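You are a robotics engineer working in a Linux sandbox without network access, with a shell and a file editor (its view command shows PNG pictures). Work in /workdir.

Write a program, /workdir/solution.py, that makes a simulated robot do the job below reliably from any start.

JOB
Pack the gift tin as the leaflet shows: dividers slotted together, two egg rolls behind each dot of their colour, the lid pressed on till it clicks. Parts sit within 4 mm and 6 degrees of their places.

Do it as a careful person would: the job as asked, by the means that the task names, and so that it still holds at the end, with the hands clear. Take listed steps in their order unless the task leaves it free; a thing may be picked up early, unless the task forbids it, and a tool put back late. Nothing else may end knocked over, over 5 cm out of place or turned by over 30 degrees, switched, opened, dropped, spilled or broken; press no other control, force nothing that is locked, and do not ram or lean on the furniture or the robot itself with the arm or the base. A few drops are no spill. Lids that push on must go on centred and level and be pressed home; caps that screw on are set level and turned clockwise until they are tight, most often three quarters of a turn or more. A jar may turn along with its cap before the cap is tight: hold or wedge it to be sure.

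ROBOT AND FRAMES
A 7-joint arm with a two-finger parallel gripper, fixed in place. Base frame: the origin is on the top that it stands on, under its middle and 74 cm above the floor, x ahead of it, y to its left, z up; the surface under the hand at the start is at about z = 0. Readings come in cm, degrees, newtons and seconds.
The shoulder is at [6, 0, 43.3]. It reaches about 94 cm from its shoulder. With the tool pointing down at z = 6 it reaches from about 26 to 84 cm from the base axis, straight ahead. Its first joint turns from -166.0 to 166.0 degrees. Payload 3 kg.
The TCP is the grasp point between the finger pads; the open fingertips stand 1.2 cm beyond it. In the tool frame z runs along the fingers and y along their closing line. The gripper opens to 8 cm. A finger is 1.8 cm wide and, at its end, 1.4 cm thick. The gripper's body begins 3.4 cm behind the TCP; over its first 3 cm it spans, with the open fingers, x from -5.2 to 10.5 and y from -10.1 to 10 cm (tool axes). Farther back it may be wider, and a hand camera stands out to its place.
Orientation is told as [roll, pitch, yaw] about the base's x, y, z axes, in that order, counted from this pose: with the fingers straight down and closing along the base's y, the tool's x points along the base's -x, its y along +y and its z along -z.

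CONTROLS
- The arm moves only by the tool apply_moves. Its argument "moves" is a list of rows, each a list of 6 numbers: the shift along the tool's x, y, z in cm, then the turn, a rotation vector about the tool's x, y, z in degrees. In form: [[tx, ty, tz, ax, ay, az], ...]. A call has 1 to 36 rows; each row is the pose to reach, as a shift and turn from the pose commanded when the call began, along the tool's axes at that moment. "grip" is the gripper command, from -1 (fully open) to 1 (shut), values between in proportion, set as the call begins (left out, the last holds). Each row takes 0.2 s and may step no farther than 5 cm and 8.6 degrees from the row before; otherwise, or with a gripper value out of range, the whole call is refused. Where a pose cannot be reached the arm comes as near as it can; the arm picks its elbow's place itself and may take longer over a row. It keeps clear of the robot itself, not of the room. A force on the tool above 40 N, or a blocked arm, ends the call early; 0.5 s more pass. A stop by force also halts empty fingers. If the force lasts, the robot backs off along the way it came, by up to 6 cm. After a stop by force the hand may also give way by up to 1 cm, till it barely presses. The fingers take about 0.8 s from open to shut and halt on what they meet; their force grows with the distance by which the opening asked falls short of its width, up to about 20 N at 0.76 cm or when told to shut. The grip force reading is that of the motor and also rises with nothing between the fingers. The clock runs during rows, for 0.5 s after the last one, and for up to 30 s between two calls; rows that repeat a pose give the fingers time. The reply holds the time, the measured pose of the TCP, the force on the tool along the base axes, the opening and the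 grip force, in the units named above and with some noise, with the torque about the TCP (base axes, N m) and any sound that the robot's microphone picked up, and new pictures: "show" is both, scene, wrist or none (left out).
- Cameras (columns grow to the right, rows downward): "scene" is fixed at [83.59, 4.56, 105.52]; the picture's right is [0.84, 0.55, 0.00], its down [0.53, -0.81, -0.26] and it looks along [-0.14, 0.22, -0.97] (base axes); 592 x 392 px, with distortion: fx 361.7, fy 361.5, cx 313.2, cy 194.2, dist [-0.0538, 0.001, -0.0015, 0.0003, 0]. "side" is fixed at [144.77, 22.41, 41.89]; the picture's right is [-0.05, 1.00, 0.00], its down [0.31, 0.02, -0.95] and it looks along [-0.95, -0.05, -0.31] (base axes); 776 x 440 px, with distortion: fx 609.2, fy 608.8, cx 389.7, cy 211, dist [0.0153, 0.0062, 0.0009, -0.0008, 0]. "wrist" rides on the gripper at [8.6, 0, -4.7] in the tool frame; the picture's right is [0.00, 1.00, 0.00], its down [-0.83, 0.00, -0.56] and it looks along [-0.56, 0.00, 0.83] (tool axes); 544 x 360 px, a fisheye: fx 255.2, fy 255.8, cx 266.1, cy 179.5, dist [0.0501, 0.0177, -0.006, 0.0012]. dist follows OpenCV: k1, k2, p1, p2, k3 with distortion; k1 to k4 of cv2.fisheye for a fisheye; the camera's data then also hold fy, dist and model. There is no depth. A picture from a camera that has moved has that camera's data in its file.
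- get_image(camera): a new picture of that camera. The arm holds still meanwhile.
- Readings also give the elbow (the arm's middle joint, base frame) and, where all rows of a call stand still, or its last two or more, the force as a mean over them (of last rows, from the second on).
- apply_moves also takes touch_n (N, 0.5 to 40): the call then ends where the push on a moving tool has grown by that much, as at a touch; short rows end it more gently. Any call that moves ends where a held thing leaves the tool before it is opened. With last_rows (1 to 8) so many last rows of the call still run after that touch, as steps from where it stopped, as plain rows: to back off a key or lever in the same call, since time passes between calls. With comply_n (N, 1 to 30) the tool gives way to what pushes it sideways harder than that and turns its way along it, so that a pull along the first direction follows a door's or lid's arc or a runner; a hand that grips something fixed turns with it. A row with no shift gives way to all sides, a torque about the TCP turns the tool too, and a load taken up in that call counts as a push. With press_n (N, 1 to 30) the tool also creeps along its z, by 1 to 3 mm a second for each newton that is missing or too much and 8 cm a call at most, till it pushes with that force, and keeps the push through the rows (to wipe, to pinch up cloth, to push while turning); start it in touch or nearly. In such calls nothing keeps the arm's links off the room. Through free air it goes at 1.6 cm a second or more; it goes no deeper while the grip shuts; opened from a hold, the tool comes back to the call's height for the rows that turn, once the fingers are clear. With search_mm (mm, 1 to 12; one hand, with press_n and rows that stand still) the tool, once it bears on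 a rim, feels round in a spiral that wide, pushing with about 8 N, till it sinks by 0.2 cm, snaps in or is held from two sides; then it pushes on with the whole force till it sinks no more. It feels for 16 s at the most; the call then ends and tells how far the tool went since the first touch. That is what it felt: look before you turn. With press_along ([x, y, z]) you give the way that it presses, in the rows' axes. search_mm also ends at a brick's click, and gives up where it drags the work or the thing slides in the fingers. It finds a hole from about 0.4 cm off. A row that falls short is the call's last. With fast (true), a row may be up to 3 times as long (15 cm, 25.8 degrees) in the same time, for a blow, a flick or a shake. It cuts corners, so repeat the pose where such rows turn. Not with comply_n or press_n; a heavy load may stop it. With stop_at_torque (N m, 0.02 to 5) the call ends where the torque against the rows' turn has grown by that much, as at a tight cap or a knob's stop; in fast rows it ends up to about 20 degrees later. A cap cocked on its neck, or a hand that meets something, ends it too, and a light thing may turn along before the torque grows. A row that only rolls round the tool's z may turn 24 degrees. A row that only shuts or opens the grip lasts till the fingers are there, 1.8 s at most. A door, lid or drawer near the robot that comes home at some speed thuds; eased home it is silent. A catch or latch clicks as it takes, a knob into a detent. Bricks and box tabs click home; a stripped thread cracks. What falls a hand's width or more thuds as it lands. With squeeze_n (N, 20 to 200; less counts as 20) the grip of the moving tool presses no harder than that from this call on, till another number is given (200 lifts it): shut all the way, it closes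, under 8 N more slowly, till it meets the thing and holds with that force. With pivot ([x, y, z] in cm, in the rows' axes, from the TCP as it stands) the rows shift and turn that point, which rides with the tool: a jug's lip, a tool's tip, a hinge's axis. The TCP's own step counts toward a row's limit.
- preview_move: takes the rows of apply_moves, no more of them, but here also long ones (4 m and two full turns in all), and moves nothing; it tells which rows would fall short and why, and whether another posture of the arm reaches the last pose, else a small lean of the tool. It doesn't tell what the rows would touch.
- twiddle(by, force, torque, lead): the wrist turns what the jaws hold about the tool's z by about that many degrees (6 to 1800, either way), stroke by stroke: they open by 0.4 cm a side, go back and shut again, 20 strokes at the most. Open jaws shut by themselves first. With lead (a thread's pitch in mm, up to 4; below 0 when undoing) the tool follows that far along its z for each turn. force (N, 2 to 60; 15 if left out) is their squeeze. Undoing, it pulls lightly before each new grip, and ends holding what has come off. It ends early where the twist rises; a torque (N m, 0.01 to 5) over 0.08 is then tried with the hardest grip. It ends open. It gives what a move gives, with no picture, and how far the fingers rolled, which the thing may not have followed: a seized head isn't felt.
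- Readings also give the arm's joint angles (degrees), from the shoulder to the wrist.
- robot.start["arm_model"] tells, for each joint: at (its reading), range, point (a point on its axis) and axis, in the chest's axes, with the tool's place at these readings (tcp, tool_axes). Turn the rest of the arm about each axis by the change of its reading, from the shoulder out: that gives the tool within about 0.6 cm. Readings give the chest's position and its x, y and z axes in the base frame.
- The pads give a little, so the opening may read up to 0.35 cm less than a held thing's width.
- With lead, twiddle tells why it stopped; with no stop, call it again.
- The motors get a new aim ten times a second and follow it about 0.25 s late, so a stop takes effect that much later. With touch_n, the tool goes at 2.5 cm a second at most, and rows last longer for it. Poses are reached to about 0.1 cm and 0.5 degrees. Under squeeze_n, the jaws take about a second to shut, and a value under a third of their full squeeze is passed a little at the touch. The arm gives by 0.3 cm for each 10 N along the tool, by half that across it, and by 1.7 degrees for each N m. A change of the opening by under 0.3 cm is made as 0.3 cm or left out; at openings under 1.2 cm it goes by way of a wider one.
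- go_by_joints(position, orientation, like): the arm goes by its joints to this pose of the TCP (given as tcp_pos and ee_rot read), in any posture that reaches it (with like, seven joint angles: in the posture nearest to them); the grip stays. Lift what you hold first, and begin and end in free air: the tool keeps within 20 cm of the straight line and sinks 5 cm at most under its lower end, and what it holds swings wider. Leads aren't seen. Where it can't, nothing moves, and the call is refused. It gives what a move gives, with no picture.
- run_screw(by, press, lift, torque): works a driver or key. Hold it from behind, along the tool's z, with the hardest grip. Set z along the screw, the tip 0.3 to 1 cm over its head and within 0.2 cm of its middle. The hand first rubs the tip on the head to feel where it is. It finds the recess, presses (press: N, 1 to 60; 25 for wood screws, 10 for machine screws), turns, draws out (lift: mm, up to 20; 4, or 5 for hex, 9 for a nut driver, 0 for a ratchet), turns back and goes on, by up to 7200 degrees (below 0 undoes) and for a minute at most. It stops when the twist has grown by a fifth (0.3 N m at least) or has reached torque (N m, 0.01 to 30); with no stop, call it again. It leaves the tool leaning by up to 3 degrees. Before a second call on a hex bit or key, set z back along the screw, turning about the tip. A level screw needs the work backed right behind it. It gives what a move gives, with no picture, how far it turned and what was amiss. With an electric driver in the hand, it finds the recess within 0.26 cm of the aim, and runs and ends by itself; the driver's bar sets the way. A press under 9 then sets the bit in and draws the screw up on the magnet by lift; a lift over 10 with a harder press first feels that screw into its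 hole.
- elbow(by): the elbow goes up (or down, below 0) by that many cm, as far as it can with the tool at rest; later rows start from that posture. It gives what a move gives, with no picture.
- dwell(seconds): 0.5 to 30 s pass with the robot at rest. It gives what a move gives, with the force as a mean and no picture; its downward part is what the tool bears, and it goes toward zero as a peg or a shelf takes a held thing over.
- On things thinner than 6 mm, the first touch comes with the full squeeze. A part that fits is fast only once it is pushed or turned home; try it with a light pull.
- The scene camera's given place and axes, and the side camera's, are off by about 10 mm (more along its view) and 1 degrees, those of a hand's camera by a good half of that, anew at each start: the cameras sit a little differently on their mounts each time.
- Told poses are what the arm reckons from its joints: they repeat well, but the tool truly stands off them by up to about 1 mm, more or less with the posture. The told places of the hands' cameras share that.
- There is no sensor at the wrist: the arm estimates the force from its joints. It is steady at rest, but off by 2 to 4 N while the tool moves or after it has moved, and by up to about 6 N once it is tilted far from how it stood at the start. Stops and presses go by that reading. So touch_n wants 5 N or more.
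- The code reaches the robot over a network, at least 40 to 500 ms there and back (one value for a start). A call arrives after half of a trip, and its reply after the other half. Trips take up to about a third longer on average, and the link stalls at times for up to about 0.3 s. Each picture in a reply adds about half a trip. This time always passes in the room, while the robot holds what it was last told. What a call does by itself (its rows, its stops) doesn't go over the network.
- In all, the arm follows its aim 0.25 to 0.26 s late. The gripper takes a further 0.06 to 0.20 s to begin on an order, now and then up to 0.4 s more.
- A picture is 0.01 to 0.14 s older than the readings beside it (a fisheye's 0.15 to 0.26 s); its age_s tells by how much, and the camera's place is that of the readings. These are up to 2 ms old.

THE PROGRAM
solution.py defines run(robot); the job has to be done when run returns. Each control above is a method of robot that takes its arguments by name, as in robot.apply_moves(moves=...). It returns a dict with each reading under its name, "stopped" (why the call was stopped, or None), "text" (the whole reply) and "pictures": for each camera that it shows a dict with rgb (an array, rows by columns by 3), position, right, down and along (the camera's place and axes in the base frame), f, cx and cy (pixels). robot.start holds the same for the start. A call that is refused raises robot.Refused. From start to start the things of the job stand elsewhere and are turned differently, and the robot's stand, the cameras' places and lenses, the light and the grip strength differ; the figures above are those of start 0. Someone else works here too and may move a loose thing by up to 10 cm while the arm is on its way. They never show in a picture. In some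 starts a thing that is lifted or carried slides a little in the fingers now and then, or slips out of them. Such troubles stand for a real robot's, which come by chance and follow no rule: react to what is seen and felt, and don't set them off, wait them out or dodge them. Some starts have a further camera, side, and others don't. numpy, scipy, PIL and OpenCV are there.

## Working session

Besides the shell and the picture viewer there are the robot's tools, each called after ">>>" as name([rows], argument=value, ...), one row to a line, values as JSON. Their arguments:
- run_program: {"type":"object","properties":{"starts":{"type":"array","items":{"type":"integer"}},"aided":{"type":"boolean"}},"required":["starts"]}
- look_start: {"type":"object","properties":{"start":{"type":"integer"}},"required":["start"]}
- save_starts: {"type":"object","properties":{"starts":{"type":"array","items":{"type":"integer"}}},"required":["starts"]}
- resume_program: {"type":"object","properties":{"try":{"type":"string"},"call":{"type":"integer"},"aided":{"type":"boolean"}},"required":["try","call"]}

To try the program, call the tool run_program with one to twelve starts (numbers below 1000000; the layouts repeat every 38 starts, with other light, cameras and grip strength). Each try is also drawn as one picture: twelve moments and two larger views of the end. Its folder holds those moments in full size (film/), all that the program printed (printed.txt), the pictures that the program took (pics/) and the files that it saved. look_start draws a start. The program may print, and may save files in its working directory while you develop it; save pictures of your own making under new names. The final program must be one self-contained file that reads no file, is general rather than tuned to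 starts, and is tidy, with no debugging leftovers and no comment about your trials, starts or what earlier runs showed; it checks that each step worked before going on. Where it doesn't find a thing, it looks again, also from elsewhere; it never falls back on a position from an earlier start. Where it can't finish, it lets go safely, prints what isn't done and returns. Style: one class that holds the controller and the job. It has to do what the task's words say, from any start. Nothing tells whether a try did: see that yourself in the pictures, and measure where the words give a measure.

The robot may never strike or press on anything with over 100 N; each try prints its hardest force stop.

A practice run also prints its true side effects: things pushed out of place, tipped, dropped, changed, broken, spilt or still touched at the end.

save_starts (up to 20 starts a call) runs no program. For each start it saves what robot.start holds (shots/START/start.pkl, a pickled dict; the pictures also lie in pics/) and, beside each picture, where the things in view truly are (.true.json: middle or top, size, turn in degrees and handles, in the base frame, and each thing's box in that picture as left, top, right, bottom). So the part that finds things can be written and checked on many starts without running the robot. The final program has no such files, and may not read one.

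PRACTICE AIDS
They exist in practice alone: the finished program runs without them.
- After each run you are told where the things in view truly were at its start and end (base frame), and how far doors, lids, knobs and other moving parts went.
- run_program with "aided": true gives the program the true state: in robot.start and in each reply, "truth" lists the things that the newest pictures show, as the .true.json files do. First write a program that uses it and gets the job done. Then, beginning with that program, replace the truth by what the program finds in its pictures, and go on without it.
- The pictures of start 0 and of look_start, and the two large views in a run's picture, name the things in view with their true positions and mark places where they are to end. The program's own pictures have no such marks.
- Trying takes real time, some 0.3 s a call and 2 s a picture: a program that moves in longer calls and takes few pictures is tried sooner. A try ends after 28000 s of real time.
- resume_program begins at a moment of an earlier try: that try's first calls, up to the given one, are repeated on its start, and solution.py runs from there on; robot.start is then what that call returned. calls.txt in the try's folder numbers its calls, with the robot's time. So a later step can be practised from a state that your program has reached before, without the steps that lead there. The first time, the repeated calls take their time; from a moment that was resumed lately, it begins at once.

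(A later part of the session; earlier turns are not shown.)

View /workdir/v/ov.png

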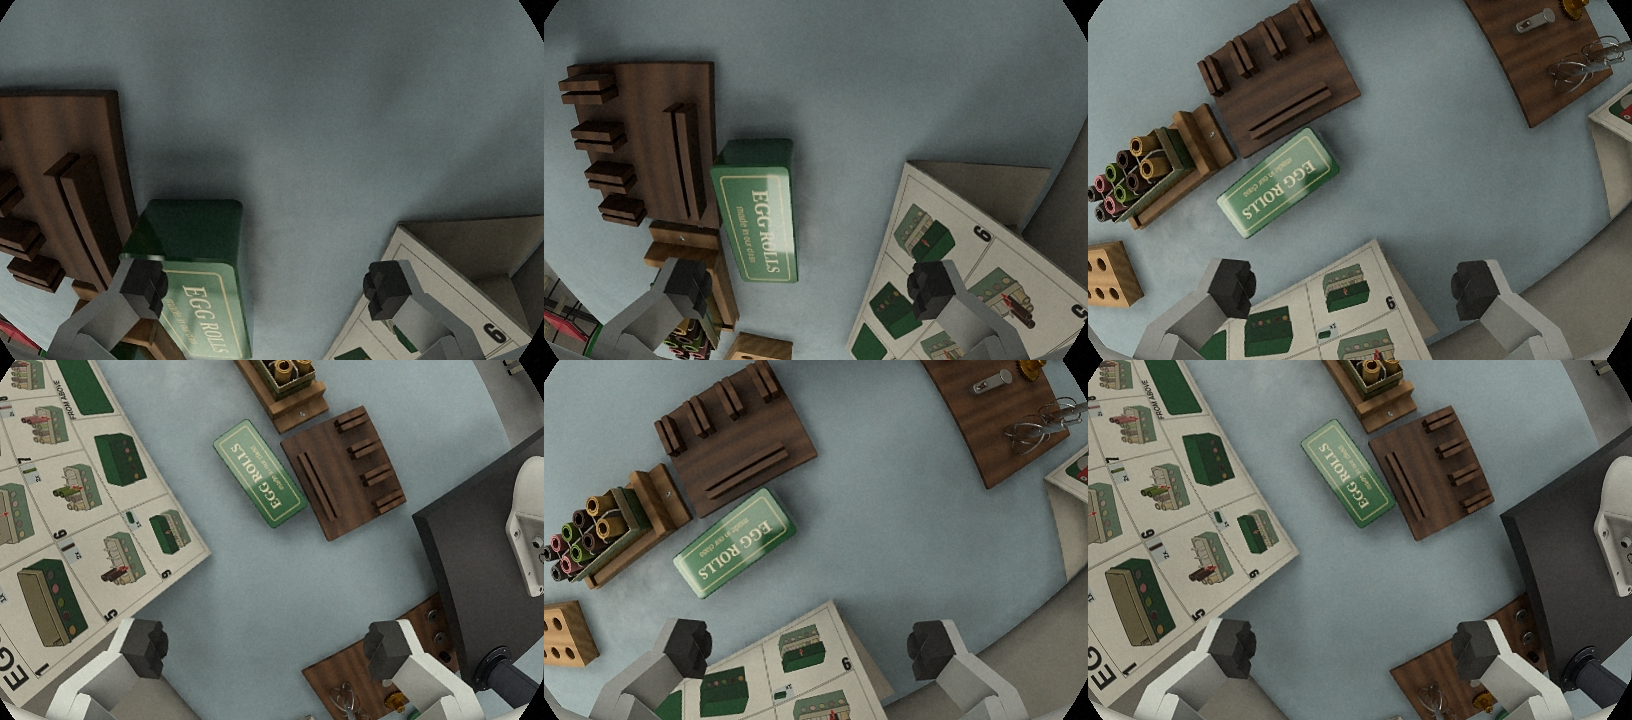

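```bash
cd /workdir; cat dev/p1_vision.py
```

```text
"""Packs the egg roll gift tin: long divider, short dividers, rolls by flavour, lid.

Lengths are in cm and angles in degrees. A pose is a 4 x 4 matrix. A part's frame lies at the
middle of its foot, with z up and y along the line on which the fingers close on it.
"""
import functools
import itertools

import cv2
import numpy as np
from numpy.linalg import inv, norm
from scipy.optimize import linear_sum_assignment
from scipy.spatial.transform import Rotation

# ---------------------------------------------------------------- poses


def pose(shift=(0, 0, 0), turn=(0, 0, 0)):
    """The pose with this shift and this rotation vector."""
    T = np.eye(4)
    T[:3, :3] = Rotation.from_rotvec(np.array(turn, float), degrees=True).as_matrix()
    T[:3, 3] = shift
    return T


def flat(x, y, yaw, z=0.0):
    return pose((x, y, z), (0, 0, yaw))


def raised(T, by):
    return pose((0, 0, by)) @ T


def downward(point, yaw, tilt=0, roll=0):
    """A tool pose with the fingers down; tilt lifts the camera's side, roll one end of the hand."""
    return pose(point, (0, 0, yaw)) @ pose(turn=(roll, 0, 0)) @ pose(turn=(0, 180 + tilt, 0))


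def six(T):
    """Shift and rotation vector of a pose."""
    return np.r_[T[:3, 3], Rotation.from_matrix(T[:3, :3]).as_rotvec(degrees=True)]


def carry(T, points):
    return np.asarray(points, float) @ T[:3, :3].T + T[:3, 3]


def heading(T):
    return np.degrees(np.arctan2(T[1, 0], T[0, 0]))


def unit(v):
    return v / (norm(v, axis=-1, keepdims=True) + 1e-12)


def frame(x, y, z, origin):
    """The pose whose axes are nearest to these three."""
    u, _, v = np.linalg.svd(np.array([x, y, z], float).T)
    T = pose(origin)
    T[:3, :3] = u @ v
    return T


# ---------------------------------------------------------------- the things

TABLE, PAPER, RUBBER, UNKNOWN = (112, 132, 150), (172, 175, 175), (35, 40, 45), (np.nan,) * 3
WOOD, WOOD_SIDE = (138, 100, 62), (105, 75, 48)
WALNUT, WALNUT_SIDE = (66, 43, 35), (50, 33, 28)
CARD, CARD_EDGE = (150, 150, 143), (190, 190, 185)
GREEN, GREEN_SIDE, NECK = (38, 82, 52), (28, 62, 44), (100, 112, 98)
GOLD, GOLD_DARK, SHINE = (135, 124, 88), (80, 70, 38), (150, 150, 130)
FLAVOURS = {"plain": (160, 120, 58), "cocoa": (62, 38, 30), "green tea": (88, 112, 42),
            "strawberry": (158, 96, 110), "black sesame": (74, 72, 74)}

FLOOR, NECK_FOOT, RIM, PITCH = 1.5, 6.27, 7.7, 2.64
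HEIGHT = {"long": 7.7, "short": 7.7, "roll": 8.5, "lid": 4.35}
HALF = {"long": (6.5, 0.1), "short": (2.44, 0.1), "roll": (1.0, 1.0), "lid": (6.94, 2.87)}
RACK_SLOTS = [flat(0, 8.5, 0, 1.2)] + [flat(x, 0, 90, 1.2) for x in (-6.3, -2.1, 2.1, 6.3)]
HOLES = [flat(4.6 * k, y, 0, 0.8) for y in (-2.7, 2.7) for k in range(-2, 3)]
DOTS = np.array([(k * 2.65, -2.72, 4.85) for k in range(-2, 3)])
LEAFLET_FACE = pose(turn=(61, 0, 0))
CIRCLE = np.array([(np.cos(t), np.sin(t), 0) for t in np.arange(24) * np.pi / 12])


def solid(outline, sweep, cap, side=None):
    """A convex outline swept along a vector: its faces, their colours and its edges."""
    a, sweep = np.array(outline, float), np.array(sweep, float)
    b = np.roll(a, -1, 0)
    middle = a.mean(0) + sweep / 2
    end = np.cross(a[1] - a[0], a[2] - a[1])
    normals = unit(np.vstack([np.cross(b - a, sweep), end, end]))
    on = np.vstack([a, a[0], a[0] + sweep])
    normals *= np.sign(((on - middle) * normals).sum(1))[:, None]
    return dict(normals=normals, offsets=(on * normals).sum(1), middle=middle,
                radius=norm(np.vstack([a, a + sweep]) - middle, axis=1).max(),
                colours=np.array([side or cap] * len(a) + [cap] * 2, float),
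                edges=np.stack([np.vstack([a, a + sweep, a]), np.vstack([b, b + sweep, a + sweep])], 1))


def limits(*ranges):
    """Ranges as sorted pairs; a single number stands for that much to either side."""
    return np.array([sorted(r) if np.ndim(r) else (-r, r) for r in ranges], float)


def box(x, y, z, top, side=None, corner=0.0):
    (x0, x1), (y0, y1), (z0, z1) = limits(x, y, z)
    c = corner
    ring = [(x0 + c, y0), (x1 - c, y0), (x1, y0 + c), (x1, y1 - c),
            (x1 - c, y1), (x0 + c, y1), (x0, y1 - c), (x0, y0 + c)][::1 if c else 2]
    return solid([(u, v, z0) for u, v in ring], (0, 0, z1 - z0), top, side)


def disc(middle, radius, sweep, cap, side=None):
    """A cylinder along y or z."""
    t = np.arange(14) * np.pi / 7
    ring = np.outer(np.cos(t), (1, 0, 0)) + np.outer(np.sin(t), (0, 0, 1) if sweep[1] else (0, 1, 0))
    return solid(middle + 1.017 * radius * ring, sweep, cap, side)


def placed(T, solids):
    out = []
    for s in solids:
        normals = s["normals"] @ T[:3, :3].T
        out.append(dict(s, normals=normals, offsets=s["offsets"] + normals @ T[:3, 3],
                        middle=carry(T, s["middle"]), edges=carry(T, s["edges"])))
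    return out


def part_model(kind, flavour=None):
    (x, y), h = HALF[kind], HEIGHT[kind]
    if kind == "roll":
        colour = np.array(FLAVOURS.get(flavour, (95, 80, 60)))
        return [disc((0, 0, 0), 0.93, (0, 0, h), tuple(colour), tuple(0.85 * colour)),
                disc((0, 0, h), 0.48, (0, 0, 0.01), tuple(0.3 * colour))]
    if kind == "lid":
        solids = [box(x, y, (0, h), GREEN, corner=0.34)]
        for s in (-1, 1):
            solids += [box(5.9, (s * 2.06, s * 2.18), (h, h + 0.01), GOLD),
                       box((s * 6.07, s * 6.19), 1.9, (h, h + 0.01), GOLD)]
        return solids
    c = 0.35
    ring = [(c - x, 0), (x - c, 0), (x, c), (x, h - c), (x - c, h), (c - x, h), (-x, h - c), (-x, c)]
    return [solid([(u, -y, z) for u, z in ring], (0, 2 * y, 0), CARD, CARD_EDGE)]


def tin_model():
    solids = [box(10.3, 4.14, (0, 1.15), WOOD, WOOD_SIDE), box(6.56, 2.52, (1.15, FLOOR), GOLD)]
    for s in (-1, 1):
        solids += [box((s * 6.9, s * 8.2), 4.18, (1.15, 3.93), WOOD, WOOD_SIDE),
                   box(6.9, (s * 2.85, s * 4.18), (1.15, 2.33), WOOD, WOOD_SIDE),
                   box(6.56, (s * 2.52, s * 2.54), (FLOOR, RIM), SHINE, GOLD_DARK),
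                   box((s * 6.56, s * 6.58), 2.52, (FLOOR, RIM), SHINE, GOLD_DARK)]
        for z, colour in (((1.15, NECK_FOOT), GREEN_SIDE), ((NECK_FOOT, RIM), NECK)):
            solids += [box(6.76, (s * 2.54, s * 2.72), z, SHINE, colour),
                       box((s * 6.58, s * 6.76), 2.72, z, SHINE, colour)]
    return solids


def dots_model(flavours):
    return [disc(middle, radius, (0, -depth, 0), colour) for middle, flavour in zip(DOTS, flavours)
            for radius, depth, colour in ((0.9, 0.01, SHINE), (0.78, 0.02, FLAVOURS[flavour]))]


def rack_model():
    solids = [box(7.96, (-3.46, 10.4), (0, 1.2), WALNUT, WALNUT_SIDE)]
    for k, slot in enumerate(RACK_SLOTS):
        solids += placed(slot, [box(2.3 if k else 5.2, 1.0, (0, 2.2), WALNUT, WALNUT_SIDE)])
    return solids


def block_model():
    return [box(11.98, 5.29, (0, 4.0), WOOD, WOOD_SIDE)] + [
        disc(hole[:3, 3] + (0, 0, 3.2), 1.2, (0, 0, 0.01), WALNUT) for hole in HOLES]


def leaflet_model():
    """The printed face, in a frame at the middle of its foot; it leans back toward +y."""
    solids = [box(21, (0, 30.4), (-0.1, 0), PAPER), box((5.9, 19.7), (1.8, 7.6), (0, 0.02), GREEN_SIDE)]
    for x, y in (((-6.7, 1.7), (2.0, 8.3)), ((-18, -12.5), (4, 7)), ((-19.3, -11.5), (19.7, 24))):
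        solids.append(box(x, y, (0, 0.02), GREEN_SIDE))
    for x, y in itertools.product((-15.5, -5.3, 4.8, 15), (10.8, 19.6)):
        solids.append(box((x - 3, x + 3), (y, y + 3.2), (0, 0.01), NECK))
    return placed(LEAFLET_FACE, solids)


def finger_model(opening):
    """What the fingers hide from the hand camera, in the tool frame."""
    y = opening / 2
    return [box(1.2, (s * near, s * far), z, UNKNOWN) for s in (-1, 1)
            for near, far, z in ((y + 0.15, y + 1.8, (-1.2, 1.5)), (y + 0.6, y + 3.0, (-4, -0.6)))]


def pad_model():
    """The outer corners of the dark pads of the wide open fingers, in the tool frame."""
    return [box((0.89, 0.9), (s * 4.4, s * 4.97), (-0.1, 0.97), RUBBER) for s in (-1, 1)]


def cast(solids, eye, rays):
    """Colour and distance of what each unit ray from the eye meets first."""
    depth = np.full(len(rays), np.inf)
    colour = np.tile(np.array(TABLE, float), (len(rays), 1))
    for s in solids:
        to = s["middle"] - eye
        spare = to @ to - s["radius"] ** 2
        near = np.flatnonzero(rays @ to > (np.sqrt(spare) if spare > 0 else -np.inf))
        slope = s["normals"] @ rays[near].T + 1e-12
        reach = (s["offsets"] - s["normals"] @ eye)[:, None] / slope
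        enter = np.where(slope < 0, reach, -np.inf)
        first = enter.max(0)
        hit = (first > 0) & (first < depth[near]) & (first < np.where(slope > 0, reach, np.inf).min(0))
        depth[near[hit]] = first[hit]
        colour[near[hit]] = s["colours"][enter[:, hit].argmax(0)]
    return colour, depth


# ---------------------------------------------------------------- pictures

MOUNT = frame((0, 1, 0), (-0.8269, 0, -0.5624), (-0.5624, 0, 0.8269), (8.58, 0, -4.72))
OPPONENT = np.array([[0.3, 0.3, 0.3], [0.71, 0, -0.71], [-0.41, 0.82, -0.41]]).T


def project(view, points, camera=None):
    """Pixels of points of the base frame; far outside the picture for those that the lens misses."""
    T = view["camera"] if camera is None else camera
    x, y, z = np.moveaxis((points - T[:3, 3]) @ T[:3, :3], -1, 0)
    k = view["dist"]
    r = np.hypot(x, y) + 1e-9
    angle = np.arctan2(r, z)
    if view["model"] == "fisheye":
        s = angle * np.polyval([k[3], k[2], k[1], k[0], 1], angle ** 2) / r
        u, v = x * s, y * s
    else:
        a, b = x / np.maximum(z, r / 2), y / np.maximum(z, r / 2)
        r2 = a * a + b * b
        s = np.polyval([k[4], k[1], k[0], 1], r2)
        u = a * s + 2 * k[2] * a * b + k[3] * (r2 + 2 * a * a)
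        v = b * s + 2 * k[3] * a * b + k[2] * (r2 + 2 * b * b)
    pixels = np.stack([view["f"] * u + view["cx"], view["fy"] * v + view["cy"]], -1)
    return np.where((angle < 1.05)[..., None], pixels, -1e4)


def sample(view, points):
    """Colours seen at an array of rows of points; NaN outside the picture."""
    return cv2.remap(view["rgb"], project(view, points).astype(np.float32), None, cv2.INTER_LINEAR,
                     borderMode=cv2.BORDER_CONSTANT, borderValue=UNKNOWN)


def tones(rgb):
    """Brightness, warmth and greenness, in a form in which a change of light is a mere offset."""
    return (np.log(np.asarray(rgb) + 12.0) @ (OPPONENT * (0.7, 1.0, 1.5))).astype(np.float32)


def name_flavours(colours):
    """The flavours that fit these colours best, each used equally often, and the worst misfit."""
    names = list(FLAVOURS) * (len(colours) // len(FLAVOURS))
    seen, known = tones(colours), tones([FLAVOURS[name] for name in names])
    misfit = norm((seen - seen.mean(0))[:, None] - (known - known.mean(0)), axis=2)
    rows, columns = linear_sum_assignment(misfit ** 2)
    return [names[k] for k in columns], misfit[rows, columns].max()


def search(view, solids, middle, span, yaws, cell=0.5, z=3.0):
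    """The likeness (1 at best) and the likeliest pose of a thing standing within span of middle."""
    eye, centre = view["camera"][:3, 3], np.array([middle[0], middle[1], z])
    best = (-1.0, flat(*middle, 0))

    def grid(n, step):
        u, v = np.meshgrid(np.arange(-n, n + 1) * step, np.arange(-n, n + 1) * step)
        return centre + np.stack([u, v, 0 * u], -1)

    if np.isnan(sample(view, grid(1, span))).all():
        return best
    corners = np.vstack([s["edges"][:, 0] for s in solids])
    sights = [carry(flat(*middle, yaw), corners) - eye for yaw in yaws]
    shadows = [(eye + p * (z - eye[2]) / np.minimum(p[:, 2:], -3) - centre)[:, :2] for p in sights]
    half, slide = int(min(np.abs(shadows).max(), 45) / cell + 5), int(span / cell + 1)
    seen = tones(sample(view, grid(half + slide, cell)))
    known = np.isfinite(seen[..., 0]).astype(np.float32)
    seen = cv2.GaussianBlur(np.nan_to_num(seen - np.nanmean(seen, (0, 1))), (0, 0), 0.8) * known[..., None]
    layers = [known, (seen ** 2).sum(2), *cv2.split(seen)]
    rays = unit(grid(half, cell) - eye)
    for yaw, shadow in zip(yaws, shadows):
        mask = np.zeros(rays.shape[:2], np.uint8)
        cv2.fillConvexPoly(mask, cv2.convexHull(np.rint(shadow / cell + half).astype(np.int32)), 1)
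        mask = cv2.dilate(mask, cv2.getStructuringElement(cv2.MORPH_ELLIPSE, (7, 7))) > 0
        back = inv(flat(*middle, yaw))
        drawn = np.tile(np.array(TABLE, float), mask.shape + (1,))
        drawn[mask] = cast(solids, carry(back, eye), rays[mask] @ back[:3, :3].T)[0]
        drawn = cv2.GaussianBlur(tones(drawn), (0, 0), 0.8)
        drawn = (drawn - drawn[mask].mean(0)) * mask[..., None]
        count, power, *sums = [cv2.matchTemplate(a, mask.astype(np.float32), cv2.TM_CCORR) for a in layers]
        spread = np.maximum(power - sum(a * a for a in sums) / np.maximum(count, 1), 0)
        likeness = 2 * cv2.matchTemplate(seen, drawn, cv2.TM_CCORR) / (spread + (drawn ** 2).sum() + 1e-6)
        row, column = np.unravel_index(likeness.argmax(), likeness.shape)
        if likeness[row, column] > best[0]:
            x, y = centre[:2] + (np.array([column, row]) - slide) * cell
            best = (float(likeness[row, column]), flat(x, y, yaw))
    return best


def scan(view, solids, tiles, span, cell, z):
    """The likeliest poses of a thing, best first; tiles pair a place with the yaws to try round it."""
    rough = [search(view, solids, middle, span, yaws, 1.7 * cell, z) for middle, yaws in tiles]
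    rough = [T for likeness, T in sorted(rough, key=lambda found: -found[0])[:7] if likeness > 0.2]
    fine = [search(view, solids, T[:2, 3], 8 * cell, heading(T) + np.arange(-12, 13, 4), cell, z) for T in rough]
    return sorted(fine, key=lambda found: -found[0])


def match_edges(view, solids, T, reach, others=()):
    """Points on a thing's visible edges, the pixels where the picture shows them (up to reach
    pixels off), the edges' normals there and how far each match can be trusted."""
    eye, f = view["camera"][:3, 3], view["f"]
    edges = np.vstack([s["edges"] for s in solids])
    along = edges[:, 1] - edges[:, 0]
    counts = np.ceil(norm(along, axis=1) / norm(carry(T, edges.mean(1)) - eye, axis=1) * f / 5 - 0.2).astype(int)
    which = np.repeat(np.arange(len(edges)), counts)
    share = (np.arange(len(which)) - np.repeat(np.cumsum(counts) - counts, counts) + 0.5) / counts[which]
    points = edges[which, 0] + along[which] * share[:, None]
    sight = carry(T, points) - eye
    scene = placed(T, solids) + list(others)
    clear = cast(scene, eye, unit(sight))[1] > norm(sight, axis=1) - 0.05
    points, sight = points[clear], unit(sight[clear])
    across = unit(np.cross(sight, along[which[clear]] @ T[:3, :3].T)) / f

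    steps = np.arange(-2.75, 3, 0.5)
    rays = unit(sight[:, None] + across[:, None] * steps[:, None]).reshape(-1, 3)
    drawn = np.diff(cast(scene, eye, rays)[0].reshape(-1, len(steps), 3) @ OPPONENT, axis=1)
    useful = (norm(drawn[:, len(steps) // 2 - 1], axis=1) > 16) & np.isfinite(drawn).all((1, 2))
    points, sight, across, drawn = [a[useful] for a in (points, sight, across, drawn)]
    if len(points) == 0:
        return points, points[:, :2], points[:, :2], points[:, 0]
    taps = np.arange(len(steps) + 3)
    drawn = np.einsum("ij,njc->nic", np.exp(-0.5 * ((taps[:, None] - taps[2:-2]) / 1.6) ** 2), drawn)
    drawn /= norm(drawn, axis=(1, 2), keepdims=True)

    slide, tangent = int(2 * reach) + 1, np.cross(across, sight)
    steps = (np.arange(len(taps) + 2 * slide + 1) - len(taps) / 2 - slide) / 2
    line = eye + sight[:, None] + across[:, None] * steps[:, None]
    seen = sum(sample(view, line + k * tangent[:, None]) for k in (-1.5, 0, 1.5)) / 3
    inside = np.isfinite(seen).all((1, 2))
    seen = np.lib.stride_tricks.sliding_window_view(np.diff(np.nan_to_num(seen) @ OPPONENT, axis=1), len(taps), 1)
    product = np.einsum("nsci,nic->ns", seen, drawn)
    likeness = product / (norm(seen, axis=(2, 3)) + 2.5)
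    shifts = np.arange(-slide, slide + 1) / 2
    peak = (product[:, 1:-1] >= product[:, :-2]) & (product[:, 1:-1] >= product[:, 2:])
    merit = peak * (likeness * np.exp(-0.25 * (shifts / reach) ** 2))[:, 1:-1]
    k, n = merit.argmax(1) + 1, np.arange(len(points))
    a, b, c = product[n, k - 1], product[n, k], product[n, k + 1]
    shift = shifts[k] + 0.5 * np.clip((a - c) / (2 * (a - 2 * b + c) - 1e-9), -0.5, 0.5)
    trust = np.clip((likeness[n, k] - 0.4) / 0.35, 0, 1) * (merit.max(1) > 0)
    pixels = project(view, eye + sight + across * shift[:, None])
    normals = unit((project(view, eye + sight + tangent) - project(view, eye + sight))[:, ::-1] * (1, -1))
    return points[inside], pixels[inside], normals[inside], trust[inside]


def misses(view, match, T, camera=None):
    """By how many pixels the matched edges lie off, with the thing at pose T."""
    points, pixels, normals, _ = match
    return ((project(view, carry(T, points), camera) - pixels) * normals).sum(1)


def solve(residuals, trust, doubt, x, scale):
    """Robust least squares; doubt tells how far each unknown may be expected to lie from zero."""
    for _ in range(6):
        r = residuals(x)
        J = np.stack([(residuals(x + 1e-3 * e) - r) / 1e-3 for e in np.eye(len(x))], 1)
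        w = 0.25 * trust / (1 + (r / scale) ** 2) ** 2
        x = x - np.linalg.solve(J.T @ (J * w[:, None]) + np.diag(1 / doubt ** 2), J.T @ (r * w) + x / doubt ** 2)
    return x


def fit(view, solids, guess, doubt, reaches=(6, 3, 1.5), others=()):
    """The pose near guess that lays a thing's edges on the picture's, and the share that agree."""
    def moved(v):
        return guess @ pose(v[:3], v[3:])

    x = np.zeros(6)
    for reach in reaches:
        match = match_edges(view, solids, moved(x), reach, others)
        if len(match[0]) < 12:
            return guess, 0.0
        x = solve(lambda v: misses(view, match, moved(v)), match[3], np.array(doubt, float), x, 0.6 * reach)
    return moved(x), float(np.mean((match[3] > 0.3) & (np.abs(misses(view, match, moved(x))) < 1.0)))


def best_fit(view, solids, guess, shifts, *settings, **options):
    """The best of the fits that begin at these shifts from guess; near ones are preferred."""
    fits = [fit(view, solids, guess @ pose(shift), *settings, **options) for shift in shifts]
    return max(fits, key=lambda found: found[1] - 0.02 * norm((found[0] - guess)[:3, 3]))
```

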